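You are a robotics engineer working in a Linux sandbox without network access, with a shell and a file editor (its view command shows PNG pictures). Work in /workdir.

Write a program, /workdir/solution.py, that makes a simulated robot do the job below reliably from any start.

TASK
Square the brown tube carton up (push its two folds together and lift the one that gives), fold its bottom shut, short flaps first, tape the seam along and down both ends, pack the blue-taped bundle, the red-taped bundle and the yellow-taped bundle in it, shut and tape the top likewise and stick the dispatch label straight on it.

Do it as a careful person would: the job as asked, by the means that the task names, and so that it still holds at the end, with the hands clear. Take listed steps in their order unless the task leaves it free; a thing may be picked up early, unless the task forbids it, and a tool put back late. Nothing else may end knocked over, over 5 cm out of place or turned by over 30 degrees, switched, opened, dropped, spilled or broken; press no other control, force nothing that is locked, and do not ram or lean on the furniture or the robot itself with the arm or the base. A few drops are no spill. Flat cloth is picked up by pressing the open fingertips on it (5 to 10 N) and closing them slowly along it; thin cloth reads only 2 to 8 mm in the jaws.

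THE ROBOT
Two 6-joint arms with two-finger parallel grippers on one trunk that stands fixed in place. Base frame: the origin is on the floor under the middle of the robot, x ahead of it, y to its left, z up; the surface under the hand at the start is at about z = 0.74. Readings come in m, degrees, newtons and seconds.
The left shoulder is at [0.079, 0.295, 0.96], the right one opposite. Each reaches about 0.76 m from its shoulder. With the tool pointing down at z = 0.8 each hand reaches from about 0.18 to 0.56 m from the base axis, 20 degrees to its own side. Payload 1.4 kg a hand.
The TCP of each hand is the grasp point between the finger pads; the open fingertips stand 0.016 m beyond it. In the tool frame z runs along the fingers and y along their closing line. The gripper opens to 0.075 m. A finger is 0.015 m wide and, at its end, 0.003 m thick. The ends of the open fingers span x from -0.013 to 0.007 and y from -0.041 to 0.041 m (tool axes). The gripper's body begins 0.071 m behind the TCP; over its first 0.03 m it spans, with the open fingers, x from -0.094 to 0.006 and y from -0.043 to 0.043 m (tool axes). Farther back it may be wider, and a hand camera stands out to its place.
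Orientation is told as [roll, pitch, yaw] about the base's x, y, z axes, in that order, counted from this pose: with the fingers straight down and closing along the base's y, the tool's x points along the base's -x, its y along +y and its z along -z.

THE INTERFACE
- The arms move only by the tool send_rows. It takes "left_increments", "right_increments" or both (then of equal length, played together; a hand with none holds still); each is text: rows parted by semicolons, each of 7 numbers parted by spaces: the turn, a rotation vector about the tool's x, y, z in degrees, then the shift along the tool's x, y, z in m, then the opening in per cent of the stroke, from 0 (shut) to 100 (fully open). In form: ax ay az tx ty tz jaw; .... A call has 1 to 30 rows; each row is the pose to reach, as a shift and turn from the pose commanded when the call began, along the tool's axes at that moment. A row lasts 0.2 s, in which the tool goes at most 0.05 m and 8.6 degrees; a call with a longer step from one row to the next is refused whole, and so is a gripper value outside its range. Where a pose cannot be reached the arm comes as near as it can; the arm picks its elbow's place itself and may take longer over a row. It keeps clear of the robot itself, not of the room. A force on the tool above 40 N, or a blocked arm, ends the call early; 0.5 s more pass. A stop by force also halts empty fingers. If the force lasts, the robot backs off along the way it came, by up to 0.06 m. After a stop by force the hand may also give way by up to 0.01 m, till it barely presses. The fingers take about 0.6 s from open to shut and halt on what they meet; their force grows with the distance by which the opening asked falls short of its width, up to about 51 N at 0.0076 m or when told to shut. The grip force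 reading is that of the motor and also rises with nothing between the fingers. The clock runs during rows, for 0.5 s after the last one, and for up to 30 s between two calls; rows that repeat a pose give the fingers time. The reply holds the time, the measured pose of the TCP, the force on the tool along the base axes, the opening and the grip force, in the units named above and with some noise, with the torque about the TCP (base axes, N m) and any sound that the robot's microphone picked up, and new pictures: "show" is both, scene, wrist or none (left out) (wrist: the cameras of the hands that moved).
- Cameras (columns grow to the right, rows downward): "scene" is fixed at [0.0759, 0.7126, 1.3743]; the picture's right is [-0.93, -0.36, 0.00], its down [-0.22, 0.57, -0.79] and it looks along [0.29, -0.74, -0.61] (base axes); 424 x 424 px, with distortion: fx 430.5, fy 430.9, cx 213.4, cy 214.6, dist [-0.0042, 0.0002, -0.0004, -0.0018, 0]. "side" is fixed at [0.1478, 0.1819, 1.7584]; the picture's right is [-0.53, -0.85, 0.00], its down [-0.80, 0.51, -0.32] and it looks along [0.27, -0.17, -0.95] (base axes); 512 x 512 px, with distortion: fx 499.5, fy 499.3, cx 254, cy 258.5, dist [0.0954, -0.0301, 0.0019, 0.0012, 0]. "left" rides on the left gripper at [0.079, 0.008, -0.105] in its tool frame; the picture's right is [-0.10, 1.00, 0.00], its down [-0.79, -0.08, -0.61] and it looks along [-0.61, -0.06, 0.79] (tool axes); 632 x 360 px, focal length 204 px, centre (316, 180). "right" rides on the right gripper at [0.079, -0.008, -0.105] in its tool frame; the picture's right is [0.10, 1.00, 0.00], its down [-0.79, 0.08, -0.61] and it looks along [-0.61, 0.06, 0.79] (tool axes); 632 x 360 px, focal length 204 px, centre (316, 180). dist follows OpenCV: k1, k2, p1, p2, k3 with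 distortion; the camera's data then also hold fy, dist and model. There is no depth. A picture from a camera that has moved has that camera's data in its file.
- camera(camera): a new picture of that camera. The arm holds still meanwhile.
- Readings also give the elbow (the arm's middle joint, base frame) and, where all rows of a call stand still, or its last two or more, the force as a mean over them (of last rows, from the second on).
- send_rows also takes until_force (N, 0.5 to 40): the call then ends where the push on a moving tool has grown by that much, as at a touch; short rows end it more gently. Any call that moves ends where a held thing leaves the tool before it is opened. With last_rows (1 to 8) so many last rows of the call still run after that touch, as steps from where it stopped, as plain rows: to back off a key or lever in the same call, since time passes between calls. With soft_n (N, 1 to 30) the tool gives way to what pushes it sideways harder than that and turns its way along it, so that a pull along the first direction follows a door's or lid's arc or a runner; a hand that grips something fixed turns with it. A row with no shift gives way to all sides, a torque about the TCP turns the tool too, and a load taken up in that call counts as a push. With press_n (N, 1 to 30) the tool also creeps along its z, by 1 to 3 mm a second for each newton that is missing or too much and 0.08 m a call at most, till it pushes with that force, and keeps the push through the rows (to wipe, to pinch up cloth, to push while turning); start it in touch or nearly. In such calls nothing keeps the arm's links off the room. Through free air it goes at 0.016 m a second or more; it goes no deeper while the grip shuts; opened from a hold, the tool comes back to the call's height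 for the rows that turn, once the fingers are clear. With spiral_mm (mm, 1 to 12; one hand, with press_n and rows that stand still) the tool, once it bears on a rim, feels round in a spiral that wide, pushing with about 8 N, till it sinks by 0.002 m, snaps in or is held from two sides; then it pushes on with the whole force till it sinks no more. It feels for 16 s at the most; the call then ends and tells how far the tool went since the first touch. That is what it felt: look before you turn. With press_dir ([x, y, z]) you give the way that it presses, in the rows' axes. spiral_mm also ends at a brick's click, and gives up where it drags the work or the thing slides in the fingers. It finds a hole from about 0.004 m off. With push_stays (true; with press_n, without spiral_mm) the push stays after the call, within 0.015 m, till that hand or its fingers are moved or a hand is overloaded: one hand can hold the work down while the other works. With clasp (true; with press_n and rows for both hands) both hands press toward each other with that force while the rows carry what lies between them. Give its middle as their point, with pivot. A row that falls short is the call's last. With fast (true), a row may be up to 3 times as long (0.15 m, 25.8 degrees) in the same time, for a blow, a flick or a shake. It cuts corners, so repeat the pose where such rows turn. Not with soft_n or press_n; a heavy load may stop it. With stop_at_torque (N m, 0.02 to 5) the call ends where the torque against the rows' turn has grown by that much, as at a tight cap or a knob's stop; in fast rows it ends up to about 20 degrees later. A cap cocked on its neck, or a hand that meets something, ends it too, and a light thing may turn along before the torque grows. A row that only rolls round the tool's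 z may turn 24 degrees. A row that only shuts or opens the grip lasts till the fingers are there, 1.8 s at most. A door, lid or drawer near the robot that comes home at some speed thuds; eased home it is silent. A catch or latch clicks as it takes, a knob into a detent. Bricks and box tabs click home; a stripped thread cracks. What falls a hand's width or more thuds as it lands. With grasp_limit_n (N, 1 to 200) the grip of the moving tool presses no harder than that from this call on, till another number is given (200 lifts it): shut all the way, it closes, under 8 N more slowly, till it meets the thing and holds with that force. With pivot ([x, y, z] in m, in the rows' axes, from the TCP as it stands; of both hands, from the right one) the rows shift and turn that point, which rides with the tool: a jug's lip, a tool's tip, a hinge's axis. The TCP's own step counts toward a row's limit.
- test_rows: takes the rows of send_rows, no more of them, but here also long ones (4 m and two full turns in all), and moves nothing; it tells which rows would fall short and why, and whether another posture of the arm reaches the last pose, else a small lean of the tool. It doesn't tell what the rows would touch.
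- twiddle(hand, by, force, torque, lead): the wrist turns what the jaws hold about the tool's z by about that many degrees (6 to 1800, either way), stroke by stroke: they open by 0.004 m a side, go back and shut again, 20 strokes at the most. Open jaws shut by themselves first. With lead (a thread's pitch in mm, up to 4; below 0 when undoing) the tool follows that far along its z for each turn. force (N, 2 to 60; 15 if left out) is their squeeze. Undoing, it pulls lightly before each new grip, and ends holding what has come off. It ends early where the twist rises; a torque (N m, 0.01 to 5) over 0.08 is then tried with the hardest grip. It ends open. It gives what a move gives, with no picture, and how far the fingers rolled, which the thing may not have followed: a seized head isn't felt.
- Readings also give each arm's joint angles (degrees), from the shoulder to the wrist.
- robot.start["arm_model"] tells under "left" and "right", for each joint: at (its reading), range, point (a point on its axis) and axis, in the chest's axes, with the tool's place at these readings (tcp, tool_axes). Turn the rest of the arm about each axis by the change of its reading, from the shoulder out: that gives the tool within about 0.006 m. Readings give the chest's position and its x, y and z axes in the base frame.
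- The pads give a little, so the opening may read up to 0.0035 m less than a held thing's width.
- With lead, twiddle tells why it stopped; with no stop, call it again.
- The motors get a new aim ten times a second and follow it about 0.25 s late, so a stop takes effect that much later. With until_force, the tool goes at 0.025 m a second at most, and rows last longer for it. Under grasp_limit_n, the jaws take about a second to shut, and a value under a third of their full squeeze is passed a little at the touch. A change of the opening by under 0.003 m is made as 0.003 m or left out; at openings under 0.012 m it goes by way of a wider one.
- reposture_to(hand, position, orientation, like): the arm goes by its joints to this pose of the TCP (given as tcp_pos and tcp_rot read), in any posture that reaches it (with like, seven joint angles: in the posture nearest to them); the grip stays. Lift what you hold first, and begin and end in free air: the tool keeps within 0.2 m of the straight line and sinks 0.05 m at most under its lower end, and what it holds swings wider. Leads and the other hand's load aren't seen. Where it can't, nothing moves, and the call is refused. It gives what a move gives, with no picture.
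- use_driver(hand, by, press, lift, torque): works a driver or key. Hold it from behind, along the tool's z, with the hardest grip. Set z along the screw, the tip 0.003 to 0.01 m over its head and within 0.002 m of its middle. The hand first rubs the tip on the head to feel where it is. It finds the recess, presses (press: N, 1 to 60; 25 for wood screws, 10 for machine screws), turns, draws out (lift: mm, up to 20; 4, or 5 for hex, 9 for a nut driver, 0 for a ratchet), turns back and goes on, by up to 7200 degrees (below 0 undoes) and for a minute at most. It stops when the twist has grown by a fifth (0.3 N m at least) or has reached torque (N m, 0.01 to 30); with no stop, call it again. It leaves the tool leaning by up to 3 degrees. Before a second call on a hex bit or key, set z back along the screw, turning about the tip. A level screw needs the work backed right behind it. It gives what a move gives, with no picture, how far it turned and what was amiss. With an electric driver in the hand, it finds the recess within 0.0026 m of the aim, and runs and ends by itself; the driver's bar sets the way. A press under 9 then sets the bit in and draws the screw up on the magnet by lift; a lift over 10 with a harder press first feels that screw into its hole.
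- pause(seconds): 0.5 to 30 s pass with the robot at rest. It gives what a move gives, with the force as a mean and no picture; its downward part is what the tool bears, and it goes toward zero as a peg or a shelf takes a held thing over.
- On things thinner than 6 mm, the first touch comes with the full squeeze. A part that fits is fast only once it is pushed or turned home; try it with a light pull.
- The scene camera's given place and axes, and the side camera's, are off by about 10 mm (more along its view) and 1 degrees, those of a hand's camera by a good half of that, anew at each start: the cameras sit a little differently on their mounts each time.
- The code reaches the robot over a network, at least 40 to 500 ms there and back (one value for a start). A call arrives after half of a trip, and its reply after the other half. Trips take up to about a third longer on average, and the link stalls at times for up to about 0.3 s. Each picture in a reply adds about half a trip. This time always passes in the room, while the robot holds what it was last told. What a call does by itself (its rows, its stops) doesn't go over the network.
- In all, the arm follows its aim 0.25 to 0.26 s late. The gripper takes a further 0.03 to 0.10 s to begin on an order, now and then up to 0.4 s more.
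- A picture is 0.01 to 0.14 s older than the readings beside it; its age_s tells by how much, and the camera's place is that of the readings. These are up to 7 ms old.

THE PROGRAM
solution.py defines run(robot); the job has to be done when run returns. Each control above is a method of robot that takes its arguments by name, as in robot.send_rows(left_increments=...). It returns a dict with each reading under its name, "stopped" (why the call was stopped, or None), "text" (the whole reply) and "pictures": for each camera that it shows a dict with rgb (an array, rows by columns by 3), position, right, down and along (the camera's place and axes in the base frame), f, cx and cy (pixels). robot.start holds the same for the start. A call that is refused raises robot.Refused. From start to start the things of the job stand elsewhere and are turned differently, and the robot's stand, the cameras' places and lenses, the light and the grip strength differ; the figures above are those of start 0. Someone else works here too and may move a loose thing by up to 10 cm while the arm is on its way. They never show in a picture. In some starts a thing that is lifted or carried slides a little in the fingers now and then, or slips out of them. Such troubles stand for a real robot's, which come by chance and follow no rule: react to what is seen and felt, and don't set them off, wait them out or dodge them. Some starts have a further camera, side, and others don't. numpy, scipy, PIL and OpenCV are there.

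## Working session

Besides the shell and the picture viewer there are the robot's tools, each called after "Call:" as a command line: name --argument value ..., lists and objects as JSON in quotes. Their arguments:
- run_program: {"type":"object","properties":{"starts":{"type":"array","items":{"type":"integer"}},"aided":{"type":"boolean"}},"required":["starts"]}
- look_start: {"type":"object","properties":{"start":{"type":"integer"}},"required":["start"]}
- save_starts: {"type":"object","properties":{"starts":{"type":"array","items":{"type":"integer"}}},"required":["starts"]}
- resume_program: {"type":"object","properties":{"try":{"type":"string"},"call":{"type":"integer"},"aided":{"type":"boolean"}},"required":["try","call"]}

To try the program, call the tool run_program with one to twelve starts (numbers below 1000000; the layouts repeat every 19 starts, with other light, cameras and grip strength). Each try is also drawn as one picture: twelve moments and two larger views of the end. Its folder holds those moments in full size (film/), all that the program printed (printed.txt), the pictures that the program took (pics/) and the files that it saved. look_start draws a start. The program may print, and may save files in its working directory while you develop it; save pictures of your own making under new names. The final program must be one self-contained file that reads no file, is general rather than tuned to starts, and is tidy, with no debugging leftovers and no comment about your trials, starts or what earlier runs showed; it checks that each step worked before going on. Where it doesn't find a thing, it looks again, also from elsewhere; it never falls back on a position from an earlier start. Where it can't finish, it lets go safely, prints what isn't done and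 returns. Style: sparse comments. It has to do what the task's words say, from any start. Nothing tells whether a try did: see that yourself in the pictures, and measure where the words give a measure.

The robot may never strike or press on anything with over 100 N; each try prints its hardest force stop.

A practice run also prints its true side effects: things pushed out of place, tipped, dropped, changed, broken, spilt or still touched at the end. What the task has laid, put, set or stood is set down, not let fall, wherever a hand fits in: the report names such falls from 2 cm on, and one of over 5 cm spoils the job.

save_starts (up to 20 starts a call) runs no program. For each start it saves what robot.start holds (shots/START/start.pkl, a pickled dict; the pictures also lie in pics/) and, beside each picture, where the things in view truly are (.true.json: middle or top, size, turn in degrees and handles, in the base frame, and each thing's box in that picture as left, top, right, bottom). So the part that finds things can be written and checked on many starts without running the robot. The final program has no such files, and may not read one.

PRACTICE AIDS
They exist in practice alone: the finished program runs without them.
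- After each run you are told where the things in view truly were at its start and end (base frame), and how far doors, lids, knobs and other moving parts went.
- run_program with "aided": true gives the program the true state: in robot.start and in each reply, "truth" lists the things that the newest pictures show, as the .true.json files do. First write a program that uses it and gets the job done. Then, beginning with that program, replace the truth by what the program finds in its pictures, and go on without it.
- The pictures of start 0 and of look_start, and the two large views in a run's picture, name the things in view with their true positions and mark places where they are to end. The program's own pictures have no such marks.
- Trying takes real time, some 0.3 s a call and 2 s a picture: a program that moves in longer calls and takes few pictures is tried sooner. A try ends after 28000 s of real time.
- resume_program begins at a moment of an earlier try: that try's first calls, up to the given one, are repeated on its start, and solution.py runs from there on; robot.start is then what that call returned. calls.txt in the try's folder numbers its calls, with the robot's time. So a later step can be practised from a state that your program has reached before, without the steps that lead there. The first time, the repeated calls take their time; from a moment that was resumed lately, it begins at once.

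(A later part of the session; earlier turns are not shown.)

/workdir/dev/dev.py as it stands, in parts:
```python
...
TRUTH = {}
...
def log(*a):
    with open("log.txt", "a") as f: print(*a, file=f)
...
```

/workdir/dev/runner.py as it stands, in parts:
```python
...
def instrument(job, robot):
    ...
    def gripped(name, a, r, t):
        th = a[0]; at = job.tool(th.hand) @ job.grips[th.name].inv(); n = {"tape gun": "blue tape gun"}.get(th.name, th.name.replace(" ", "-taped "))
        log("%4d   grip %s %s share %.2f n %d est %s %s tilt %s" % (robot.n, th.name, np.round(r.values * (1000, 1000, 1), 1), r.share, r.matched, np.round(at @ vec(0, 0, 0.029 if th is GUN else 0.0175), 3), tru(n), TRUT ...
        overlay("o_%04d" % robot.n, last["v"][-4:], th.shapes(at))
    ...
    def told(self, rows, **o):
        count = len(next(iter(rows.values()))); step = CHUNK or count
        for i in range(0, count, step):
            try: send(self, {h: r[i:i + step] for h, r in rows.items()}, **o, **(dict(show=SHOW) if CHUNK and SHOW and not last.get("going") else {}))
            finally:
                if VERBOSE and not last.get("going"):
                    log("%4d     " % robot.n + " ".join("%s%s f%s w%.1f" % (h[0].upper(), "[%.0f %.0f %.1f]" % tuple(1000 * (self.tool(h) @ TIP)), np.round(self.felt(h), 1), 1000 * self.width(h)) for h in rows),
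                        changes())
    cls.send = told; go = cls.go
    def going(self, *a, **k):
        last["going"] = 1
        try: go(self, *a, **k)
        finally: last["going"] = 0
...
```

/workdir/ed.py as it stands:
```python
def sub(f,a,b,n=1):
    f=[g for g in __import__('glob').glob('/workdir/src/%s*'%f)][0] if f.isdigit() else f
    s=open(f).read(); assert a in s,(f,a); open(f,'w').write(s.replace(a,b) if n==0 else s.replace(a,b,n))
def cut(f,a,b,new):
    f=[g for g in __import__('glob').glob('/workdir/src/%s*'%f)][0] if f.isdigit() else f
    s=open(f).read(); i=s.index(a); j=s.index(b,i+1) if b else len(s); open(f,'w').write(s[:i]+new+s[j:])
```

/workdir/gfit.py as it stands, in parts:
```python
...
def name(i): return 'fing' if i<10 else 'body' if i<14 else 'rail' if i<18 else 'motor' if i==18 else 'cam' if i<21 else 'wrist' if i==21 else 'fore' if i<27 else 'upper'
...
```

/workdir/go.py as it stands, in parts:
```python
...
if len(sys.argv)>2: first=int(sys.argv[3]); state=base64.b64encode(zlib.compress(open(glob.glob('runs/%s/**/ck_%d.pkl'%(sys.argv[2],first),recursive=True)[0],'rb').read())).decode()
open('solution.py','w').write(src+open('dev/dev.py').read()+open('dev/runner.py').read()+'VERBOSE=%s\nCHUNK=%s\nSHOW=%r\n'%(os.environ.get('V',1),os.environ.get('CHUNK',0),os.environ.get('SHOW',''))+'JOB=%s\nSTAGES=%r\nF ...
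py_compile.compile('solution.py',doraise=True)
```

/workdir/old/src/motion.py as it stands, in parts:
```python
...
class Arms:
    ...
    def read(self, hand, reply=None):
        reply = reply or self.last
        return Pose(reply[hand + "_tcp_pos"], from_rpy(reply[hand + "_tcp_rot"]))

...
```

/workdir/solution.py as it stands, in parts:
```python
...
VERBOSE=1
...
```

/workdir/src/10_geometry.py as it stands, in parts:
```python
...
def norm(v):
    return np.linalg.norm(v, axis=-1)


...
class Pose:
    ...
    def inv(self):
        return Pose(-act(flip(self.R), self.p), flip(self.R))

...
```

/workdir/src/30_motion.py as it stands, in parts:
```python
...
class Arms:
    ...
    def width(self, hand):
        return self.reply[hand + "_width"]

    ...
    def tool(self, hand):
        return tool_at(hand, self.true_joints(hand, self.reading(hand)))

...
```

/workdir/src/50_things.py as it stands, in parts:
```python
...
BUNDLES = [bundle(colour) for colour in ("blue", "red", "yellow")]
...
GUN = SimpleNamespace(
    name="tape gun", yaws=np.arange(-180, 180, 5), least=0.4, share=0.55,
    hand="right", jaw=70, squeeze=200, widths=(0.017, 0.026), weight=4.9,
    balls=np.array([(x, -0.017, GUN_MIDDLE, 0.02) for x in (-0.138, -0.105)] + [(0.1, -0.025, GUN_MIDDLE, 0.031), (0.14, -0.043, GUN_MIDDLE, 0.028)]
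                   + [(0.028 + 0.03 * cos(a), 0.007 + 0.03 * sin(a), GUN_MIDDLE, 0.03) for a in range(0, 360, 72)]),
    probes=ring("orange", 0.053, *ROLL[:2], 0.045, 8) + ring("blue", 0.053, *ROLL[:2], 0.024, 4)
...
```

```bash
cd /workdir && grep -c "def reach" src/60*; grep -n "cracked" src/70* | wc -l; cat > /tmp/e.py <<'E'
from ed import *
sub('dev/runner.py','np.round(r.values * (1000, 1000, 1), 1)','np.round(r.values * (1000, 1000, 1000, 1, 1, 1), 1)')
sub('dev/runner.py','''            finally:
                if VERBOSE''','''            finally:
                for th in (GUN, *BUNDLES):
                    t = TRUTH.get({"tape gun": "blue tape gun"}.get(th.name, th.name.replace(" ", "-taped ")))
                    if th.name not in self.grips or not t or t["n"] != robot.n: last.pop(th.name, 0) if th.name not in self.grips else 0; continue
                    p = 1000 * (self.tool(th.hand).inv() @ np.array(t["centre"])); w = 1000 * self.width(th.hand)
                    p0, w0 = last.setdefault(th.name, (p, w))
                    if norm(p - p0) > 12 or abs(w - w0) > 1.5: log("%4d   SLID %s %s w%.1f -> %s w%.1f" % (robot.n, th.name, p0.round(), w0, p.round(), w)); last[th.name] = (p, w)
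                if VERBOSE''')
E
PYTHONPATH=. python3 /tmp/e.py; cat > sm.py <<'E'
"""sm.py BATCH: one paragraph per run"""
import sys,glob,re,os
for d in sorted(glob.glob('runs/%s*'%sys.argv[1]),key=lambda d:(len(d),d)):
    if not os.path.exists(d+'/log.txt'): continue
    out=[]
    for l in open(d+'/log.txt'):
        l=l.rstrip(); m=re.match(r' *(\d+) +([A-Z_]{3,}) ?(.*)',l)
        if m and m[2] not in ('TROUBLE','END','SLID'): out.append(m[2].lower()[:6]+('@'+m[1] if m[2] in('TAPE','STICK','CRACK','STAND','SHIFT','TOPPLE','FOLD','SLIDE','SQUARE') else ''))
        elif m: out.append('[%s %s %s]'%(m[1],m[2][0],re.sub(r'^in | +(?= )','',m[3])[:70]))
        elif re.match(r' *<\d+ ',l):
            t=re.sub(r'heard: ((rip|snap)(, )?)+$','',l.split('> ',1)[1])
            if t.strip(): out.append('<%s %s>'%(l.split()[0][1:],t[:70]))
        elif 'tape_shows False' in l or 'shows_inside False' in l: out.append('!'+l.split()[1])
    s=' '.join(x for x in out if x not in('survey','open_u','free_h','fold_n','drag')); s=re.sub(r'\b(\w+)( \1\b)+',lambda m:'%s*%d'%(m[1],len(m[0].split())),s)
    print(d.split('start')[-1]+':',s[:int(os.environ.get('W',900))],'|',open(d+'/printed.txt').read().strip()[-200:])
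E
python3 sm.py 104; export OMP_NUM_THREADS=1; time python3 t3.py 0 10 3 11 8 9 12 13 14 4 2>&1 | cut -c1-330
```

```text
1
5
1: [32 T go: no way for the right hand] [32 E t=55 cpu=3] | TROUBLE survey no way for the right hand
2: [29 T go: no way for the right hand] [29 E t=43 cpu=3] | TROUBLE survey no way for the right hand
4: park*3 slide@103 crack@118 crack@143 crack@168 <186 stopped in row 7 (right hand): the held thing left the tool; the comma> [186 T move: a move was cut short (stopped in row 7 (right hand): the hel] slide@201 crack@215 crack@238 <257 stopped in row 6 (right hand): the held thing left the tool; the comma> [257 T move: a move was cut short (stopped in row 6 (right hand): the hel] slide@272 crack@286 crack@311 slide@337 crack@351 [381 E t=628 cpu=95] | TROUBLE square_up several attempts have failed
7: park*3 slide@144 crack@159 square@184 stand@203 crease*2 fold@241 tape@278 turn_g !tape_shows tape@355 !tape_shows tape@416 !tape_shows tape@477 !tape_shows tape@538 shift@599 topple@613 stand@628 put_in*3 crease <722 the left wrist leant on something, up to 5 N> crease fold@738 tape@780 stick@842 take_l lay_la [862 T go: no way for the left hand] lay_la <877 left hand out of reach, approached as far as the arm can: row 25 (row > [877 T move: a move was cut short (out of reach)] lay_la <892 left hand out of reach, approached as far as the arm can: row 22 (row > [892 T move: a move was cut short (out of reach)] lay_la <907 left hand out of reach, approached as far as the arm can: row 26 (row > [907 T move: a move was cut short (out of reach)] lay_la <922 left hand out of reach, approached as far as the arm can: row 24 (row > [922 T move: a move was cut short (out of reach)] <924 REFUSED i | TROUBLE stick a move was cut short (out of reach)
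17: park*3 slide@101 crack@116 slide@141 crack@155 crack@180 square@206 stand@225 crease*2 fold@262 tape@299 turn_g [325 T tape: the tape gun has slipped] tape@338 <340 heard: thud> [385 T check: the tape gun is nowhere to be seen] tape@393 [439 T check: the tape gun is nowhere to be seen] tape@447 [493 T check: the tape gun is nowhere to be seen] tape@501 [547 T check: the tape gun is nowhere to be seen] tape@555 [601 T check: the tape gun is nowhere to be seen] tape@609 [655 T check: the tape gun is nowhere to be seen] [663 E t=978 cpu=188] | TROUBLE close the tape gun is nowhere to be seen
0 sq (0.60 0.35 -51) -8289 
    cracking -8136 [end=0 pin_at=0.005 pin_turn=0 pin_tilt=9 camera=0 swing=0 lean=44] 1:Lreach@0=-327 1:L.7-yellow0@1=12 1:Rq4@3=6 1:Rreach@0=-739 1:R.23-leaflet0@0=-13 2:Lreach@0=-327 2:L.7-yellow0@1=12 2:L.12-touch2@1=8 3:room-trunk@0=-4765 3:room-tape@0=-3928 3:room-blue@0=-1609 3:room-red@0=-1727 3:room-yellow@0=-1742 3:roo
    squaring -8135 [left_tilt=0 left_camera=0 right_tilt=0 right_camera=0 lean=15] 1:Lq6@4=-163 1:L.12-table@4=11 1:Rq4@2=13 1:Rreach@0=-540 1:R.23-leaflet0@0=4 2:Lq6@0=-145 3:Rreach@0=-536 4:room-trunk@0=-4765 4:room-tape@0=-3926 4:room-blue@0=-1609 4:room-red@0=-1727 4:room-yellow@0=-1742 4:room-label@0=-3195 4:room-leaflet@0=
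    sliding -8289 [left_along=0 left_yaw=45 left_lean=15 right_along=0 right_yaw=135 right_lean=15] 1:L.0-blue0@1=-19 1:L.1-red0@2=-13 1:L.1-yellow0@3=-13 1:Rreach@4=-417 1:R.2-blue0@4=4 2:room-trunk@0=-4983 2:room-tape@0=-4283 2:room-blue@0=-1731 2:room-red@0=-1730 2:room-yellow@0=-1729 2:room-label@0=-3432 2:room-leaflet@0=-17
  fold (0.39 0.16 104) -8212 
    folding 1 [lean=60.6 along=0.0803 swing=2.66 near_lean=80.2 near_along=0.0874] 1:Lq4@0=4 2:apart@3=-0 2:Rreach@2=-5 3:Rreach@0=10 4:Lq3@0=12 4:L.24-trunk2@0=7 5:Rq5@3=9 
    standing -8213 [facing=0.537 lean=24.9 along=-1.88e-05 bend=8.55 last=90] 3:Rreach@5=-151 4:Rreach@2=-170 5:room-trunk@0=-4957 5:room-tape@0=-4024 5:room-blue@0=-1724 5:room-red@0=-1729 5:room-yellow@0=-1721 5:room-label@0=-3230 5:room-leaflet@0=-1729 5:room-walls@0=-2598 6:Rq4@0=3 6:Rreach@0=-187 
  tape (0.42 0.16 173) -8196 
    dragging -8196 [lean=74 along=0.088] 1:Lq3@2=1 1:L.24-trunk2@2=-23 2:L.24-trunk2@0=12 3:room-trunk@0=-4951 3:room-tape@0=-4029 3:room-blue@0=-1742 3:room-red@0=-1733 3:room-yellow@0=-1697 3:room-label@0=-3251 3:room-leaflet@0=-1684 3:room-walls@0=-2453 
  gun (0.35 -0.52 20) -7472 
    turning -7472 [along=-0.062 lean=10] 2:room-trunk@0=-4821 2:room-blue@0=-1131 2:room-red@0=-1003 2:room-yellow@0=-924 2:room-label@0=-3206 2:room-leaflet@0=-1307 2:room-walls@0=-2457 3:room-trunk@0=-4826 3:room-blue@0=-1230 3:room-red@0=-1110 3:room-yellow@0=-1006 3:room-label@0=-3338 3:room-leaflet@0=-1432 3:room-walls@0=-2
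  topple (0.60 0.10 163) -8172 
    toppling -8155 [swing=10 left_lean=65 camera=0 right_lean=55] 1:Lq6@1=-92 1:Lreach@4=-289 1:L.8-yellow0@3=5 1:L.20-leaflet0@1=-17 1:Rreach@2=-190 2:room-trunk@0=-4782 2:room-tape@0=-3952 2:room-blue@0=-1703 2:room-red@0=-1728 2:room-yellow@0=-1711 2:room-label@0=-3261 2:room-leaflet@0=-1765 2:room-walls@0=-2581 3:room-trunk@
    shifting -8172 [swing=10 left_lean=50 right_lean=55] 1:Lq4@3=-29 1:Lreach@3=-131 2:room-trunk@0=-4886 2:room-tape@0=-3950 2:room-blue@0=-1742 2:room-red@0=-1726 2:room-yellow@0=-1636 2:room-label@0=-3258 2:room-leaflet@0=-1742 2:room-walls@0=-2533 
  fold (0.38 0.20 99) -8183 
    folding -6 [lean=60.3 along=0.0833 swing=4.6 near_lean=74 near_along=0.0883] 1:Lq4@0=-3 2:apart@3=7 2:Lq6@3=2 2:Rreach@2=-12 3:Rreach@0=14 4:Lq4@0=-1 5:Lq6@0=-1 
    standing -8183 [facing=0.0938 lean=24.3 along=0.000212 bend=11.9 last=70] 1:Rq6@0=13 1:Rreach@1=-58 1:R.20-leaflet0@1=-65 1:R.20-walls0@0=4 2:Rq6@0=13 2:Rreach@1=-58 2:R.20-leaflet0@1=-65 2:R.20-walls0@0=4 3:Rq6@1=-134 3:Rreach@3=-509 3:R.20-leaflet0@0=-33 4:Rq4@0=-114 4:Rreach@0=-352 5:room-trunk@0=-4929 5:room-tape@0=-3930
  tape (0.41 0.21 178) -8175 
    taping -3 [lean=5.77 astride_swing=0.355 astride_lean=45.1 aside_at=0.0198 aside_swing=20.3 aside_lean=55.9] 1:Rreach@0=3 1:R.24-red0@1=10 1:R.24-leaflet0@0=-1 2:apart@2=2 2:Rq4@3=12 2:R.29-trunk0@3=-1 2:R.21-trunk2@3=6 
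    dragging -8175 [lean=74 along=0.088] 1:Lq3@3=-538 1:L.27-trunk0@2=-22 1:L.24-trunk2@2=-71 1:L.28-red0@2=2 1:L.28-table@2=-1 2:Lq3@1=-538 2:L.20-trunk0@0=-2 2:L.24-trunk2@0=-55 3:room-trunk@0=-4954 3:room-tape@0=-3940 3:room-blue@0=-1742 3:room-red@0=-1738 3:room-yellow@0=-1720 3:room-label@0=-3209 3:room-leaflet@0=-1697 3:ro
  label right (0.41 0.21 178) 28 back (0.34 -0.45 5) -7482 
    turning -7482 [along=-0.062 lean=10] 2:room-trunk@0=-4855 2:room-blue@0=-1155 2:room-red@0=-1027 2:room-yellow@0=-949 2:room-label@0=-3223 2:room-leaflet@0=-1327 2:room-walls@0=-2438 3:room-trunk@0=-4836 3:room-blue@0=-1245 3:room-red@0=-1126 3:room-yellow@0=-1022 3:room-label@0=-3354 3:room-leaflet@0=-1448 3:room-walls@0=-2
  75s
10 sq (0.60 0.35 -49) -8291 
    cracking -8102 [end=0 pin_at=0.005 pin_turn=0 pin_tilt=9 camera=0 swing=0 lean=44] 1:Lreach@0=-322 1:Rq4@3=2 1:Rreach@0=-761 1:R.23-leaflet0@0=-44 2:Lreach@0=-322 2:L.12-touch2@1=10 3:room-trunk@0=-4765 3:room-tape@0=-3876 3:room-blue@0=-1610 3:room-red@0=-1661 3:room-yellow@0=-1664 3:room-label@0=-3105 3:room-leaflet@0=-175
    squaring -8101 [left_tilt=0 left_camera=0 right_tilt=0 right_camera=0 lean=15] 1:Lq6@4=-150 1:L.12-table@4=11 1:Rq4@2=11 1:Rreach@0=-559 1:R.23-leaflet0@0=-29 2:Lq6@0=-156 3:Rreach@0=-538 4:room-trunk@0=-4765 4:room-tape@0=-3875 4:room-blue@0=-1610 4:room-red@0=-1662 4:room-yellow@0=-1664 4:room-label@0=-3103 4:room-leaflet@
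    sliding -8291 [left_along=0 left_yaw=45 left_lean=15 right_along=0 right_yaw=135 right_lean=15] 1:L.1-blue0@1=-10 1:L.7-red0@2=2 1:Rreach@4=-423 1:R.20-trunk0@0=14 1:R.2-blue0@4=-10 2:room-trunk@0=-4996 2:room-tape@0=-4282 2:room-blue@0=-1731 2:room-red@0=-1731 2:room-yellow@0=-1716 2:room-label@0=-3432 2:room-leaflet@0=-176
  fold (0.39 0.16 104) -8192 
    folding 2 [lean=60.9 along=0.0813 swing=2.9 near_lean=80.6 near_along=0.0878] 1:Lq4@0=5 2:apart@3=0 2:Rreach@2=-4 3:Rreach@0=11 4:Lq4@0=12 4:L.24-trunk2@0=9 5:Rq5@3=9 
    standing -8192 [facing=0.799 lean=24.5 along=8.19e-05 bend=9.73 last=90] 3:Rreach@5=-154 4:Rreach@2=-171 5:room-trunk@0=-4957 5:room-tape@0=-3977 5:room-blue@0=-1724 5:room-red@0=-1727 5:room-yellow@0=-1730 5:room-label@0=-3154 5:room-leaflet@0=-1719 5:room-walls@0=-2590 6:Rq4@0=2 6:Rreach@0=-188 
  tape (0.38 0.19 179) -8181 
    dragging -8181 [lean=74 along=0.088] 1:Lq3@2=-3 1:L.24-trunk2@1=-21 2:L.20-trunk2@1=-27 3:room-trunk@0=-4966 3:room-tape@0=-3974 3:room-blue@0=-1742 3:room-red@0=-1737 3:room-yellow@0=-1742 3:room-label@0=-3158 3:room-leaflet@0=-1709 3:room-walls@0=-2432 
  gun (0.33 -0.56 20) -7477 
    turning -7477 [along=-0.062 lean=10] 2:room-trunk@0=-4777 2:room-blue@0=-1115 2:room-red@0=-1051 2:room-yellow@0=-989 2:room-label@0=-3232 2:room-leaflet@0=-1372 2:room-walls@0=-2451 3:room-trunk@0=-4801 3:room-blue@0=-1197 3:room-red@0=-1137 3:room-yellow@0=-1066 3:room-label@0=-3366 3:room-leaflet@0=-1494 3:room-walls@0=-2
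  topple (0.60 0.10 164) -8164 
    toppling -8123 [swing=10 left_lean=65 camera=0 right_lean=55] 1:Lq6@1=-97 1:Lreach@4=-280 1:L.0-leaflet0@1=-4 1:Rreach@2=-191 1:R.6-leaflet0@0=-11 2:room-trunk@0=-4783 2:room-tape@0=-3907 2:room-blue@0=-1726 2:room-red@0=-1728 2:room-yellow@0=-1553 2:room-label@0=-3170 2:room-leaflet@0=-1766 2:room-walls@0=-2571 3:room-trunk
    shifting -8164 [swing=10 left_lean=50 right_lean=55] 1:Lq4@3=-26 1:Lreach@3=-125 1:R.6-leaflet0@3=-10 2:room-trunk@0=-4906 2:room-tape@0=-3904 2:room-blue@0=-1742 2:room-red@0=-1742 2:room-yellow@0=-1699 2:room-label@0=-3167 2:room-leaflet@0=-1764 2:room-walls@0=-2528 
  fold (0.37 0.21 96) -8153 
    folding -12 [lean=54 along=0.0777 swing=10.1 near_lean=74 near_along=0.088] 1:Lq4@0=-3 2:apart@3=-1 2:Lq6@3=-3 2:Rreach@2=-19 3:Rreach@0=5 4:Lq4@0=-2 4:L.24-trunk2@0=14 5:Lq6@0=-7 
    standing -8154 [facing=0.657 lean=25.5 along=0.000384 bend=14.5 last=70] 1:Rq6@0=-10 1:Rreach@1=-76 1:R.20-leaflet0@1=-64 1:R.20-walls0@0=15 2:Rq6@0=-10 2:Rreach@1=-76 2:R.20-leaflet0@1=-64 2:R.20-walls0@0=15 3:Rq6@1=-138 3:Rreach@3=-506 3:R.20-leaflet0@0=-34 4:Rq4@0=-115 4:Rreach@0=-361 5:room-trunk@0=-4939 5:room-tape@0=-3
    packing 9 [lean=20] 1:L.1-red0@3=9 2:L.8-red0@1=14 
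  tape (0.38 0.24 -178) -8151 
    taping -7 [lean=6.52 astride_swing=0.775 astride_lean=45.1 aside_at=0.0207 aside_swing=15.2 aside_lean=59.6] 1:Rreach@0=-2 2:apart@2=-2 2:Rq4@3=12 2:R.29-trunk0@3=-5 2:R.37-trunk1@3=9 2:R.6-trunk2@2=1 2:R.24-yellow0@4=-1 
    dragging -8151 [lean=74 along=0.088] 1:Lq3@3=-527 1:L.28-trunk0@2=-53 1:L.24-trunk2@2=-94 1:L.29-table@2=-74 2:Lq3@0=-524 2:L.20-trunk0@0=-2 2:L.24-trunk2@0=-62 3:room-trunk@0=-4971 3:room-tape@0=-3875 3:room-blue@0=-1725 3:room-red@0=-1732 3:room-yellow@0=-1742 3:room-label@0=-3105 3:room-leaflet@0=-1697 3:room-walls@0=-240
  label right (0.38 0.24 -178) 23 back (0.34 -0.50 5) -7487 
    turning -7487 [along=-0.062 lean=10] 2:room-trunk@0=-4808 2:room-blue@0=-1138 2:room-red@0=-1074 2:room-yellow@0=-1012 2:room-label@0=-3250 2:room-leaflet@0=-1392 2:room-walls@0=-2434 3:room-trunk@0=-4810 3:room-blue@0=-1211 3:room-red@0=-1151 3:room-yellow@0=-1082 3:room-label@0=-3382 3:room-leaflet@0=-1509 3:room-walls@0=-
  74s
3 sq (0.60 -0.25 -42) -8226 
    cracking -8091 [end=0 pin_at=0.005 pin_turn=0 pin_tilt=9 camera=0 swing=0 lean=44] 1:Lreach@0=-394 1:Rq4@3=-74 1:Rreach@0=-716 2:Lreach@0=-394 3:room-trunk@0=-4785 3:room-tape@0=-4389 3:room-blue@0=-1298 3:room-red@0=-1203 3:room-yellow@0=-1091 3:room-label@0=-3183 3:room-leaflet@0=-1344 3:room-walls@0=-2523 3:support@0=-79 
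    squaring -8136 [left_tilt=0 left_camera=0 right_tilt=0 right_camera=0 lean=15] 1:L.12-table@4=11 1:Rq4@3=-30 1:Rreach@0=-488 3:Rq4@0=-25 3:Rreach@0=-130 4:room-trunk@0=-4785 4:room-tape@0=-4390 4:room-blue@0=-1298 4:room-red@0=-1203 4:room-yellow@0=-1091 4:room-label@0=-3183 4:room-leaflet@0=-1344 4:room-walls@0=-2521 5:room
    sliding -8226 [left_along=0 left_yaw=45 left_lean=15 right_along=0 right_yaw=135 right_lean=15] 1:Lreach@4=-204 1:Rreach@0=-171 2:room-trunk@0=-4893 2:room-tape@0=-4461 2:room-blue@0=-1597 2:room-red@0=-1503 2:room-yellow@0=-1391 2:room-label@0=-3367 2:room-leaflet@0=-1592 2:room-walls@0=-2558 
  fold (0.41 -0.07 78) -8202 
    folding 6 [lean=78.3 along=0.0754 swing=2.84 near_lean=79.7 near_along=0.0771] 1:Lq4@0=10 1:Lreach@0=10 2:apart@3=5 5:Rq4@4=7 
    standing -8203 [facing=0.411 lean=24.9 along=-0.000345 bend=9.52 last=90] 1:Rq4@0=-86 2:Rq4@0=-86 3:Rq6@0=-105 5:room-trunk@0=-4951 5:room-tape@0=-4390 5:room-blue@0=-1544 5:room-red@0=-1450 5:room-yellow@0=-1346 5:room-label@0=-3258 5:room-leaflet@0=-1427 5:room-walls@0=-2543 5:support@0=-152 6:Rq4@0=5 6:Rreach@0=13 
  tape (0.47 -0.32 126) -8125 
    dragging -8125 [lean=74 along=0.088] 3:room-trunk@0=-4921 3:room-tape@0=-4238 3:room-blue@0=-1462 3:room-red@0=-1372 3:room-yellow@0=-1272 3:room-label@0=-3164 3:room-leaflet@0=-1375 3:room-walls@0=-2500 3:support@0=-250 
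  gun (0.48 -0.65 20) -7355 
    turning -7355 [along=-0.062 lean=10] 1:Rreach@0=-283 1:R.23-walls1@4=-30 1:R.16-avoid2@2=-2 1:R.17-avoid3@2=-14 1:R.28-avoid5@1=-10 1:R.21-avoid6@2=-2 1:R.21-avoid7@2=-9 2:room-trunk@0=-4657 2:room-blue@0=-1071 2:room-red@0=-974 2:room-yellow@0=-863 2:room-label@0=-2998 2:room-leaflet@0=-1120 2:room-walls@0=-2476 3:room-trun
  topple (0.60 -0.32 140) -8066 
    toppling -8066 [swing=10 left_lean=65 camera=0 right_lean=55] 1:Lq6@1=-179 1:Lreach@4=-484 1:Rreach@2=-27 2:room-trunk@0=-4752 2:room-tape@0=-4292 2:room-blue@0=-1265 2:room-red@0=-1173 2:room-yellow@0=-1061 2:room-label@0=-3256 2:room-leaflet@0=-1384 2:room-walls@0=-2507 3:room-trunk@0=-4722 3:room-tape@0=-4221 3:room-blue@
    shifting -8050 [swing=10 left_lean=50 right_lean=55] 1:Lq4@0=-6 1:Lreach@3=-414 2:room-trunk@0=-4822 2:room-tape@0=-4324 2:room-blue@0=-1264 2:room-red@0=-1167 2:room-yellow@0=-1060 2:room-label@0=-3074 2:room-leaflet@0=-1233 2:room-walls@0=-2459 2:support@0=-216 
  fold (0.40 -0.01 79) -8167 
    folding 5 [lean=70.8 along=0.0822 swing=2.17 near_lean=70.3 near_along=0.0883] 1:Lq4@0=8 2:apart@3=3 4:Lq4@0=6 5:Rq5@3=13 
    standing -8168 [facing=1 lean=25.1 along=1.2e-05 bend=18.4 last=70] 1:Rq6@0=-175 1:Rreach@0=-28 2:Rq6@0=-175 2:Rreach@0=-28 3:Rq6@1=-141 3:Rreach@3=-302 4:Rq4@0=-126 4:Rreach@0=-145 5:room-trunk@0=-4926 5:room-tape@0=-4131 5:room-blue@0=-1583 5:room-red@0=-1493 5:room-yellow@0=-1388 5:room-label@0=-3339 5:room-leaflet@0=-147
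    packing 6 [lean=22.7] 1:Lq4@2=6 1:Lreach@0=12 
  tape (0.48 -0.01 139) -8113 
    dragging -8113 [lean=74 along=0.088] 3:room-trunk@0=-4920 3:room-tape@0=-4011 3:room-blue@0=-1580 3:room-red@0=-1489 3:room-yellow@0=-1386 3:room-label@0=-3240 3:room-leaflet@0=-1476 3:room-walls@0=-2426 3:support@0=-95 
  label left (0.48 -0.01 139) 26 back (0.78 -0.09 53) -7421 
    turning -7421 [along=-0.062 lean=10] 1:Rreach@5=-283 1:R.23-walls1@1=-30 2:room-trunk@0=-4664 2:room-blue@0=-1139 2:room-red@0=-1048 2:room-yellow@0=-936 2:room-label@0=-3188 2:room-leaflet@0=-1285 2:room-walls@0=-2493 3:room-trunk@0=-4668 3:room-blue@0=-1217 3:room-red@0=-1119 3:room-yellow@0=-1008 3:room-label@0=-3322 3:ro
  74s
11 sq (0.60 -0.25 -45) -8225 
    cracking -8101 [end=0 pin_at=0.005 pin_turn=0 pin_tilt=9 camera=0 swing=0 lean=44] 1:Lreach@0=-411 1:Rq4@3=-72 1:Rreach@0=-705 2:Lreach@0=-411 3:room-trunk@0=-4786 3:room-tape@0=-4380 3:room-blue@0=-1270 3:room-red@0=-1202 3:room-yellow@0=-1098 3:room-label@0=-3245 3:room-leaflet@0=-1394 3:room-walls@0=-2538 3:support@0=-92 
< truncated lines 80-153 >
...om-yellow@0=-1742 3:room-label@0=-3051 3:room-leaflet@0=-1672 3:room-walls@0=-2411 
  topple (0.60 0.10 166) -8134 
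    toppling -8104 [swing=10 left_lean=65 camera=0 right_lean=55] 1:Lq6@1=-109 1:Lreach@4=-257 1:Rreach@2=-193 2:room-trunk@0=-4784 2:room-tape@0=-3858 2:room-blue@0=-1702 2:room-red@0=-1640 2:room-yellow@0=-1742 2:room-label@0=-3070 2:room-leaflet@0=-1758 2:room-walls@0=-2551 3:room-trunk@0=-4761 3:room-tape@0=-3786 3:room-blue
    shifting -8134 [swing=10 left_lean=50 right_lean=55] 1:Lq4@3=-21 1:Lreach@3=-109 2:room-trunk@0=-4908 2:room-tape@0=-3855 2:room-blue@0=-1702 2:room-red@0=-1663 2:room-yellow@0=-1742 2:room-label@0=-3068 2:room-leaflet@0=-1758 2:room-walls@0=-2511 
  fold (0.38 0.18 96) -8124 
    folding -5 [lean=59.1 along=0.0824 swing=1.86 near_lean=74.3 near_along=0.0881] 1:Lq4@0=-3 2:apart@3=-4 2:Lq6@3=1 2:Rreach@2=9 4:Lq4@0=-2 5:Lq6@0=-2 
    standing -8124 [facing=0.219 lean=24.9 along=0.000109 bend=19.8 last=70] 1:Rq6@0=-39 1:Rreach@1=-104 1:R.20-leaflet0@0=-28 2:Rq6@0=-39 2:Rreach@1=-104 2:R.20-leaflet0@0=-28 3:Rq6@2=-137 3:Rreach@3=-492 4:Rq4@0=-115 4:Rreach@0=-331 5:room-trunk@0=-4936 5:room-tape@0=-3840 5:room-blue@0=-1661 5:room-red@0=-1667 5:room-yellow@0
    packing 7 [lean=20] 2:L.0-yellow0@1=7 
  tape (0.42 0.20 176) -8125 
    taping -9 [lean=6.61 astride_swing=-0.336 astride_lean=35.6 aside_at=0.01 aside_swing=27.3 aside_lean=57.5] 1:apart@3=9 1:Rreach@0=9 1:R.24-yellow0@1=-9 2:apart@2=-2 2:Rq4@3=11 2:R.29-trunk0@3=4 2:R.21-trunk2@3=3 
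    dragging -8125 [lean=74 along=0.088] 1:Lq3@1=-532 1:L.20-trunk0@3=-2 1:L.24-trunk2@2=-69 2:Lq3@0=-536 2:L.20-trunk0@0=-1 2:L.24-trunk2@1=-52 3:room-trunk@0=-4954 3:room-tape@0=-3850 3:room-blue@0=-1657 3:room-red@0=-1693 3:room-yellow@0=-1742 3:room-label@0=-3036 3:room-leaflet@0=-1684 3:room-walls@0=-2407 
  label right (0.42 0.20 176) 17 back (0.34 -0.60 5) -7479 
    turning -7479 [along=-0.062 lean=10] 2:room-trunk@0=-4712 2:room-blue@0=-1294 2:room-red@0=-1144 2:room-yellow@0=-941 2:room-label@0=-3263 2:room-leaflet@0=-1350 2:room-walls@0=-2403 3:room-trunk@0=-4741 3:room-blue@0=-1405 3:room-red@0=-1223 3:room-yellow@0=-1044 3:room-label@0=-3394 3:room-leaflet@0=-1476 3:room-walls@0=-2
  64s
13 sq (0.60 0.35 -48) -8284 
    cracking -8056 [end=0 pin_at=0.005 pin_turn=0 pin_tilt=9 camera=0 swing=0 lean=44] 1:Lreach@0=-319 1:Rq4@3=-0 1:Rreach@0=-772 1:R.7-blue0@1=-17 1:R.23-leaflet0@0=-2 2:Lreach@0=-319 2:L.12-touch2@1=11 3:room-trunk@0=-4765 3:room-tape@0=-3783 3:room-blue@0=-1533 3:room-red@0=-1595 3:room-yellow@0=-1707 3:room-label@0=-3002 3:r
    squaring -8056 [left_tilt=0 left_camera=0 right_tilt=0 right_camera=0 lean=15] 1:Lq6@4=-143 1:L.12-table@4=11 1:Rq4@2=11 1:Rreach@0=-568 1:R.0-blue0@1=4 1:R.23-leaflet0@0=13 2:Lq6@0=-162 3:Rreach@0=-540 4:room-trunk@0=-4765 4:room-tape@0=-3781 4:room-blue@0=-1533 4:room-red@0=-1595 4:room-yellow@0=-1707 4:room-label@0=-3000 
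    sliding -8284 [left_along=0 left_yaw=45 left_lean=15 right_along=0 right_yaw=135 right_lean=15] 1:L.7-blue0@1=-12 1:L.1-red0@1=10 1:L.0-yellow0@2=-22 1:Rreach@4=-427 1:R.20-trunk0@0=-1 1:R.1-blue0@2=-4 1:R.7-red0@4=-16 2:room-trunk@0=-5026 2:room-tape@0=-4239 2:room-blue@0=-1731 2:room-red@0=-1731 2:room-yellow@0=-1731 2:roo
  fold (0.39 0.17 104) -8147 
    folding -1 [lean=60.8 along=0.0769 swing=4.12 near_lean=75.7 near_along=0.0882] 1:Lq4@0=3 2:apart@3=-2 2:Rreach@2=-6 3:Rreach@0=8 4:Lq3@0=10 4:L.24-trunk2@0=5 5:Rq5@3=7 
    standing -8147 [facing=0.851 lean=24.9 along=-0.000114 bend=10.4 last=90] 3:Rreach@5=-156 4:Rreach@2=-170 5:room-trunk@0=-4960 5:room-tape@0=-3870 5:room-blue@0=-1711 5:room-red@0=-1723 5:room-yellow@0=-1729 5:room-label@0=-3018 5:room-leaflet@0=-1651 5:room-walls@0=-2571 6:Rq4@0=3 6:Rreach@0=-187 
  tape (0.38 0.19 178) -8135 
    dragging -8135 [lean=74 along=0.088] 1:Lq3@2=-3 1:L.24-trunk2@2=-21 2:L.20-trunk2@1=-23 3:room-trunk@0=-4966 3:room-tape@0=-3869 3:room-blue@0=-1705 3:room-red@0=-1721 3:room-yellow@0=-1742 3:room-label@0=-3024 3:room-leaflet@0=-1676 3:room-walls@0=-2414 
  topple (0.60 0.10 169) -8137 
    toppling -8110 [swing=10 left_lean=65 camera=0 right_lean=55] 1:Lq6@1=-128 1:Lreach@4=-220 1:Rreach@2=-196 2:room-trunk@0=-4785 2:room-tape@0=-3860 2:room-blue@0=-1705 2:room-red@0=-1731 2:room-yellow@0=-1742 2:room-label@0=-3063 2:room-leaflet@0=-1750 2:room-walls@0=-2544 3:room-trunk@0=-4765 3:room-tape@0=-3788 3:room-blue
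    shifting -8137 [swing=10 left_lean=50 right_lean=55] 1:Lq4@3=-12 1:Lreach@3=-86 2:room-trunk@0=-4904 2:room-tape@0=-3857 2:room-blue@0=-1703 2:room-red@0=-1741 2:room-yellow@0=-1742 2:room-label@0=-3060 2:room-leaflet@0=-1748 2:room-walls@0=-2508 
  fold (0.36 0.22 96) -8113 
    folding -10 [lean=54 along=0.0751 swing=6.98 near_lean=74.1 near_along=0.0879] 1:Lq4@0=-1 2:apart@3=-5 2:Lq6@3=-3 2:Rreach@2=-17 3:Rreach@0=9 4:Lq4@0=-4 4:L.24-trunk2@0=11 5:Lq6@0=-8 
    standing -8116 [facing=-0.571 lean=25.1 along=-0.000133 bend=17 last=76.1] 1:Rreach@1=14 1:R.11-leaflet0@1=3 2:Rreach@1=14 2:R.11-leaflet0@1=3 3:Rq4@6=0 3:Rreach@4=-280 4:Rq4@0=-4 4:Rreach@0=-172 5:room-trunk@0=-4949 5:room-tape@0=-3810 5:room-blue@0=-1653 5:room-red@0=-1706 5:room-yellow@0=-1710 5:room-label@0=-2974 5:room-
  tape (0.38 0.23 -179) -8111 
    taping -6 [lean=4.19 astride_swing=1.43 astride_lean=45.1 aside_at=0.0211 aside_swing=13.4 aside_lean=59.4] 1:Rreach@0=-0 1:R.24-yellow0@1=15 2:apart@2=-1 2:R.29-trunk0@3=-5 2:R.37-trunk1@3=5 2:R.6-trunk2@2=2 
    dragging -8111 [lean=74 along=0.088] 1:Lq3@3=-528 1:L.28-trunk0@2=-52 1:L.24-trunk2@2=-94 1:L.29-table@2=-75 2:Lq3@0=-525 2:L.20-trunk0@0=-2 2:L.24-trunk2@0=-62 3:room-trunk@0=-4973 3:room-tape@0=-3819 3:room-blue@0=-1660 3:room-red@0=-1707 3:room-yellow@0=-1730 3:room-label@0=-2976 3:room-leaflet@0=-1642 3:room-walls@0=-238
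  label right (0.38 0.23 -179) 17 back (0.34 -0.60 5) -7461 
    turning -7461 [along=-0.062 lean=10] 2:room-trunk@0=-4712 2:room-blue@0=-1129 2:room-red@0=-1074 2:room-yellow@0=-1005 2:room-label@0=-3252 2:room-leaflet@0=-1375 2:room-walls@0=-2403 3:room-trunk@0=-4741 3:room-blue@0=-1217 3:room-red@0=-1151 3:room-yellow@0=-1078 3:room-label@0=-3388 3:room-leaflet@0=-1498 3:room-walls@0=-
  63s
14 sq (0.60 0.35 -26) -8303 
    cracking -8068 [end=0 pin_at=0.005 pin_turn=0 pin_tilt=9 camera=0 swing=0 lean=44] 1:Lreach@0=-246 1:Rq4@3=-38 1:Rreach@0=-980 1:R.9-blue0@1=-4 2:Lreach@0=-246 3:room-trunk@0=-4764 3:room-tape@0=-3797 3:room-blue@0=-1535 3:room-red@0=-1595 3:room-yellow@0=-1728 3:room-label@0=-3011 3:room-leaflet@0=-1756 3:room-walls@0=-2597
    squaring -8078 [left_tilt=0 left_camera=0 right_tilt=0 right_camera=0 lean=15] 1:Lq6@0=-38 1:L.12-table@4=11 1:Rq4@3=-2 1:Rreach@0=-750 1:R.3-blue0@0=4 2:Lq6@0=-54 3:Rq4@0=8 3:Rreach@0=-562 4:room-trunk@0=-4764 4:room-tape@0=-3797 4:room-blue@0=-1535 4:room-red@0=-1594 4:room-yellow@0=-1728 4:room-label@0=-3011 4:room-leafle
    sliding -8303 [left_along=0 left_yaw=45 left_lean=15 right_along=0 right_yaw=135 right_lean=15] 1:L.20-trunk0@0=-4 1:L.7-blue0@1=-1 1:L.0-yellow0@3=-14 1:Rreach@4=-498 1:R.1-blue0@2=-11 1:R.8-red0@4=-9 2:room-trunk@0=-4999 2:room-tape@0=-4339 2:room-blue@0=-1731 2:room-red@0=-1731 2:room-yellow@0=-1731 2:room-label@0=-3397 2
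  fold (0.39 0.16 105) -8188 
    folding 1 [lean=63.4 along=0.0792 swing=2.78 near_lean=77 near_along=0.087] 1:Lq4@0=4 2:apart@3=1 2:Rreach@2=-4 3:Rreach@0=10 4:Lq3@0=11 4:L.24-trunk2@0=6 5:Rq5@3=6 5:Rreach@3=13 
    standing -8189 [facing=0.164 lean=25.1 along=-2.36e-05 bend=9.85 last=90] 1:Rreach@1=13 1:R.20-leaflet0@1=-20 2:Rreach@1=13 2:R.20-leaflet0@1=-20 3:Rreach@5=-159 3:R.20-leaflet0@0=9 4:Rreach@2=-170 5:room-trunk@0=-4965 5:room-tape@0=-3993 5:room-blue@0=-1715 5:room-red@0=-1724 5:room-yellow@0=-1720 5:room-label@0=-3094 5:roo
  tape (0.38 0.19 179) -8172 
    dragging -8172 [lean=74 along=0.088] 1:Lq3@2=-3 1:L.24-trunk2@1=-21 2:L.20-trunk2@1=-25 3:room-trunk@0=-4967 3:room-tape@0=-3990 3:room-blue@0=-1702 3:room-red@0=-1742 3:room-yellow@0=-1738 3:room-label@0=-3098 3:room-leaflet@0=-1690 3:room-walls@0=-2434 
  gun (0.33 -0.54 20) -7492 
    turning -7492 [along=-0.062 lean=10] 2:room-trunk@0=-4797 2:room-blue@0=-1213 2:room-red@0=-1121 2:room-yellow@0=-1064 2:room-label@0=-3205 2:room-leaflet@0=-1325 2:room-walls@0=-2450 3:room-trunk@0=-4815 3:room-blue@0=-1299 3:room-red@0=-1213 3:room-yellow@0=-1138 3:room-label@0=-3333 3:room-leaflet@0=-1454 3:room-walls@0=-
  topple (0.60 0.10 165) -8165 
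    toppling -8133 [swing=10 left_lean=65 camera=0 right_lean=55] 1:Lq6@1=-102 1:Lreach@4=-270 1:L.0-leaflet0@1=-15 1:Rreach@2=-192 2:room-trunk@0=-4783 2:room-tape@0=-3927 2:room-blue@0=-1722 2:room-red@0=-1712 2:room-yellow@0=-1673 2:room-label@0=-3160 2:room-leaflet@0=-1762 2:room-walls@0=-2573 3:room-trunk@0=-4760 3:room-tap
    shifting -8165 [swing=10 left_lean=50 right_lean=55] 1:Lq4@3=-24 1:Lreach@3=-118 2:room-trunk@0=-4905 2:room-tape@0=-3925 2:room-blue@0=-1725 2:room-red@0=-1742 2:room-yellow@0=-1709 2:room-label@0=-3157 2:room-leaflet@0=-1761 2:room-walls@0=-2531 
  fold (0.40 0.19 101) -8158 
    folding -8 [lean=65 along=0.0863 swing=7.7 near_lean=74.3 near_along=0.0885] 1:Lq4@0=-4 2:Lq6@3=10 2:Rreach@2=-15 3:Rreach@0=9 4:Lq4@0=-1 5:Rq5@3=10 5:Lq6@0=8 
    standing -8159 [facing=-1 lean=25.1 along=-0.000337 bend=16.2 last=70] 1:R.11-leaflet0@1=-10 2:R.11-leaflet0@1=-10 3:Rq4@6=-31 3:Rreach@4=-320 4:Rq4@0=-37 4:Rreach@0=-251 5:room-trunk@0=-4915 5:room-tape@0=-3922 5:room-blue@0=-1693 5:room-red@0=-1712 5:room-yellow@0=-1723 5:room-label@0=-3078 5:room-leaflet@0=-1770 5:room-wa
  tape (0.41 0.22 178) -8153 
    taping -6 [lean=6.63 astride_swing=2.44 astride_lean=45 aside_at=0.0187 aside_swing=21.3 aside_lean=59.5] 1:Rreach@0=2 1:R.24-leaflet0@0=-2 2:apart@2=-2 2:Rq4@3=12 2:R.29-trunk0@3=-3 2:R.21-trunk2@3=2 2:R.24-yellow0@4=1 
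    dragging -8153 [lean=74 along=0.088] 1:Lq3@3=-534 1:L.27-trunk0@2=-13 1:L.24-trunk2@2=-71 1:L.28-yellow0@2=6 1:L.28-table@2=9 2:Lq3@1=-536 2:L.20-trunk0@0=-2 2:L.24-trunk2@0=-59 3:room-trunk@0=-4950 3:room-tape@0=-3926 3:room-blue@0=-1698 3:room-red@0=-1742 3:room-yellow@0=-1736 3:room-label@0=-3081 3:room-leaflet@0=-1701 3:
  label right (0.41 0.22 178) 21 back (0.34 -0.48 5) -7500 
    turning -7500 [along=-0.062 lean=10] 2:room-trunk@0=-4827 2:room-blue@0=-1235 2:room-red@0=-1143 2:room-yellow@0=-1086 2:room-label@0=-3217 2:room-leaflet@0=-1346 2:room-walls@0=-2434 3:room-trunk@0=-4823 3:room-blue@0=-1313 3:room-red@0=-1226 3:room-yellow@0=-1154 3:room-label@0=-3344 3:room-leaflet@0=-1469 3:room-walls@0=-
  67s
4 sq (0.60 0.35 -21) -8283 
    cracking -8128 [end=0 pin_at=0.005 pin_turn=0 pin_tilt=9 camera=0 swing=0 lean=44] 1:Lreach@0=-225 1:L.0-yellow0@1=3 1:Rq4@3=-44 1:Rreach@0=-1019 2:Lreach@0=-225 2:L.0-yellow0@1=3 3:room-trunk@0=-4763 3:room-tape@0=-3895 3:room-blue@0=-1698 3:room-red@0=-1742 3:room-yellow@0=-1742 3:room-label@0=-3177 3:room-leaflet@0=-1762 
    squaring -8133 [left_tilt=0 left_camera=0 right_tilt=0 right_camera=0 lean=15] 1:Lq6@0=-14 1:L.9-yellow0@3=-16 1:L.12-table@4=11 1:Rq4@3=-5 1:Rreach@0=-786 2:Lq6@0=-22 3:Rq4@0=5 3:Rreach@0=-566 4:room-trunk@0=-4763 4:room-tape@0=-3895 4:room-blue@0=-1697 4:room-red@0=-1742 4:room-yellow@0=-1742 4:room-label@0=-3176 4:room-le
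    sliding -8283 [left_along=0 left_yaw=45 left_lean=15 right_along=0 right_yaw=135 right_lean=15] 1:L.20-trunk0@0=13 1:L.1-blue0@1=9 1:L.1-red0@2=2 1:L.0-yellow0@4=-17 1:Rreach@4=-513 2:room-trunk@0=-4963 2:room-tape@0=-4313 2:room-blue@0=-1731 2:room-red@0=-1731 2:room-yellow@0=-1719 2:room-label@0=-3409 2:room-leaflet@0=-176
  fold (0.39 0.16 106) -8210 
    folding 2 [lean=64.5 along=0.0789 swing=3.01 near_lean=81.4 near_along=0.0874] 1:Lq4@0=5 2:apart@3=1 2:Rreach@2=-3 3:Rreach@0=11 4:Lq4@0=11 4:L.24-trunk2@0=6 5:Rq5@3=9 
    standing -8210 [facing=-0.594 lean=25 along=-0.000428 bend=12.7 last=90] 3:Rq4@6=-68 3:Rreach@5=-269 4:Rq4@2=-64 4:Rreach@2=-281 5:room-trunk@0=-4966 5:room-tape@0=-4061 5:room-blue@0=-1728 5:room-red@0=-1726 5:room-yellow@0=-1728 5:room-label@0=-3205 5:room-leaflet@0=-1688 5:room-walls@0=-2544 6:Rq4@0=-74 6:Rreach@0=-326 
  tape (0.37 0.20 180) -8187 
    dragging -8187 [lean=74 along=0.088] 1:Lq3@1=-3 1:L.24-trunk2@1=-22 2:L.20-trunk2@1=-34 3:room-trunk@0=-4970 3:room-tape@0=-4061 3:room-blue@0=-1742 3:room-red@0=-1742 3:room-yellow@0=-1705 3:room-label@0=-3175 3:room-leaflet@0=-1584 3:room-walls@0=-2409 
  gun (0.46 -0.47 32) -7451 
    turning -7451 [along=-0.062 lean=10] 2:room-trunk@0=-4798 2:room-blue@0=-1123 2:room-red@0=-1048 2:room-yellow@0=-965 2:room-label@0=-3147 2:room-leaflet@0=-1329 2:room-walls@0=-2478 3:room-trunk@0=-4768 3:room-blue@0=-1228 3:room-red@0=-1139 3:room-yellow@0=-1049 3:room-label@0=-3285 3:room-leaflet@0=-1461 3:room-walls@0=-2
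  topple (0.60 0.10 180) -8196 
    toppling -8176 [swing=10 left_lean=65 camera=0 right_lean=55] 1:Lq6@0=-170 1:Lreach@4=-86 1:L.12-red0@1=5 1:L.16-yellow0@3=-4 1:Rreach@2=-209 2:room-trunk@0=-4792 2:room-tape@0=-4044 2:room-blue@0=-1742 2:room-red@0=-1742 2:room-yellow@0=-1709 2:room-label@0=-3316 2:room-leaflet@0=-1729 2:room-walls@0=-2505 3:room-trunk@0=-4
    shifting -8196 [swing=10 left_lean=50 right_lean=55] 1:Lreach@3=-1 1:Rreach@3=-30 2:room-trunk@0=-4910 2:room-tape@0=-4041 2:room-blue@0=-1742 2:room-red@0=-1727 2:room-yellow@0=-1644 2:room-label@0=-3313 2:room-leaflet@0=-1698 2:room-walls@0=-2482 
  fold (0.46 0.13 98) -8194 
    folding -2 [lean=70.7 along=0.0813 swing=2.65 near_lean=76.8 near_along=0.0869] 1:Lq4@0=1 2:apart@3=8 2:Rreach@2=-7 4:Lq4@0=0 5:Rq5@3=6 5:Rreach@3=14 
    standing -8196 [facing=-1 lean=24.9 along=-0.000278 bend=16.2 last=82.9] 1:Rreach@1=6 2:Rreach@1=6 3:Rq4@6=-6 3:Rreach@3=-294 4:Rq4@0=-11 4:Rreach@0=-129 5:room-trunk@0=-4885 5:room-tape@0=-4054 5:room-blue@0=-1727 5:room-red@0=-1729 5:room-yellow@0=-1706 5:room-label@0=-3281 5:room-leaflet@0=-1706 5:room-walls@0=-2531 6:Rq4
  tape (0.44 0.13 170) -8186 
    taping 7 [lean=-4.81 astride_swing=-1.58 astride_lean=48.5 aside_at=0.0268 aside_swing=47 aside_lean=52.3] 2:apart@1=11 2:R.24-blue0@4=7 
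    dragging -8186 [lean=74 along=0.088] 1:Lq4@2=-24 1:L.24-trunk2@2=-19 2:Lq3@1=6 2:L.20-trunk0@1=7 2:L.24-trunk2@1=-19 3:room-trunk@0=-4921 3:room-tape@0=-4068 3:room-blue@0=-1735 3:room-red@0=-1725 3:room-yellow@0=-1669 3:room-label@0=-3262 3:room-leaflet@0=-1621 3:room-walls@0=-2424 
  label right (0.44 0.13 170) 28 back (0.44 -0.40 5) -7458 
    turning -7458 [along=-0.062 lean=10] 2:room-trunk@0=-4831 2:room-blue@0=-1148 2:room-red@0=-1075 2:room-yellow@0=-992 2:room-label@0=-3159 2:room-leaflet@0=-1346 2:room-walls@0=-2453 3:room-trunk@0=-4777 3:room-blue@0=-1238 3:room-red@0=-1150 3:room-yellow@0=-1062 3:room-label@0=-3297 3:room-leaflet@0=-1473 3:room-walls@0=-2
  67s
real	5m51.241s
user	10m19.945s
sys	1m5.863s
```

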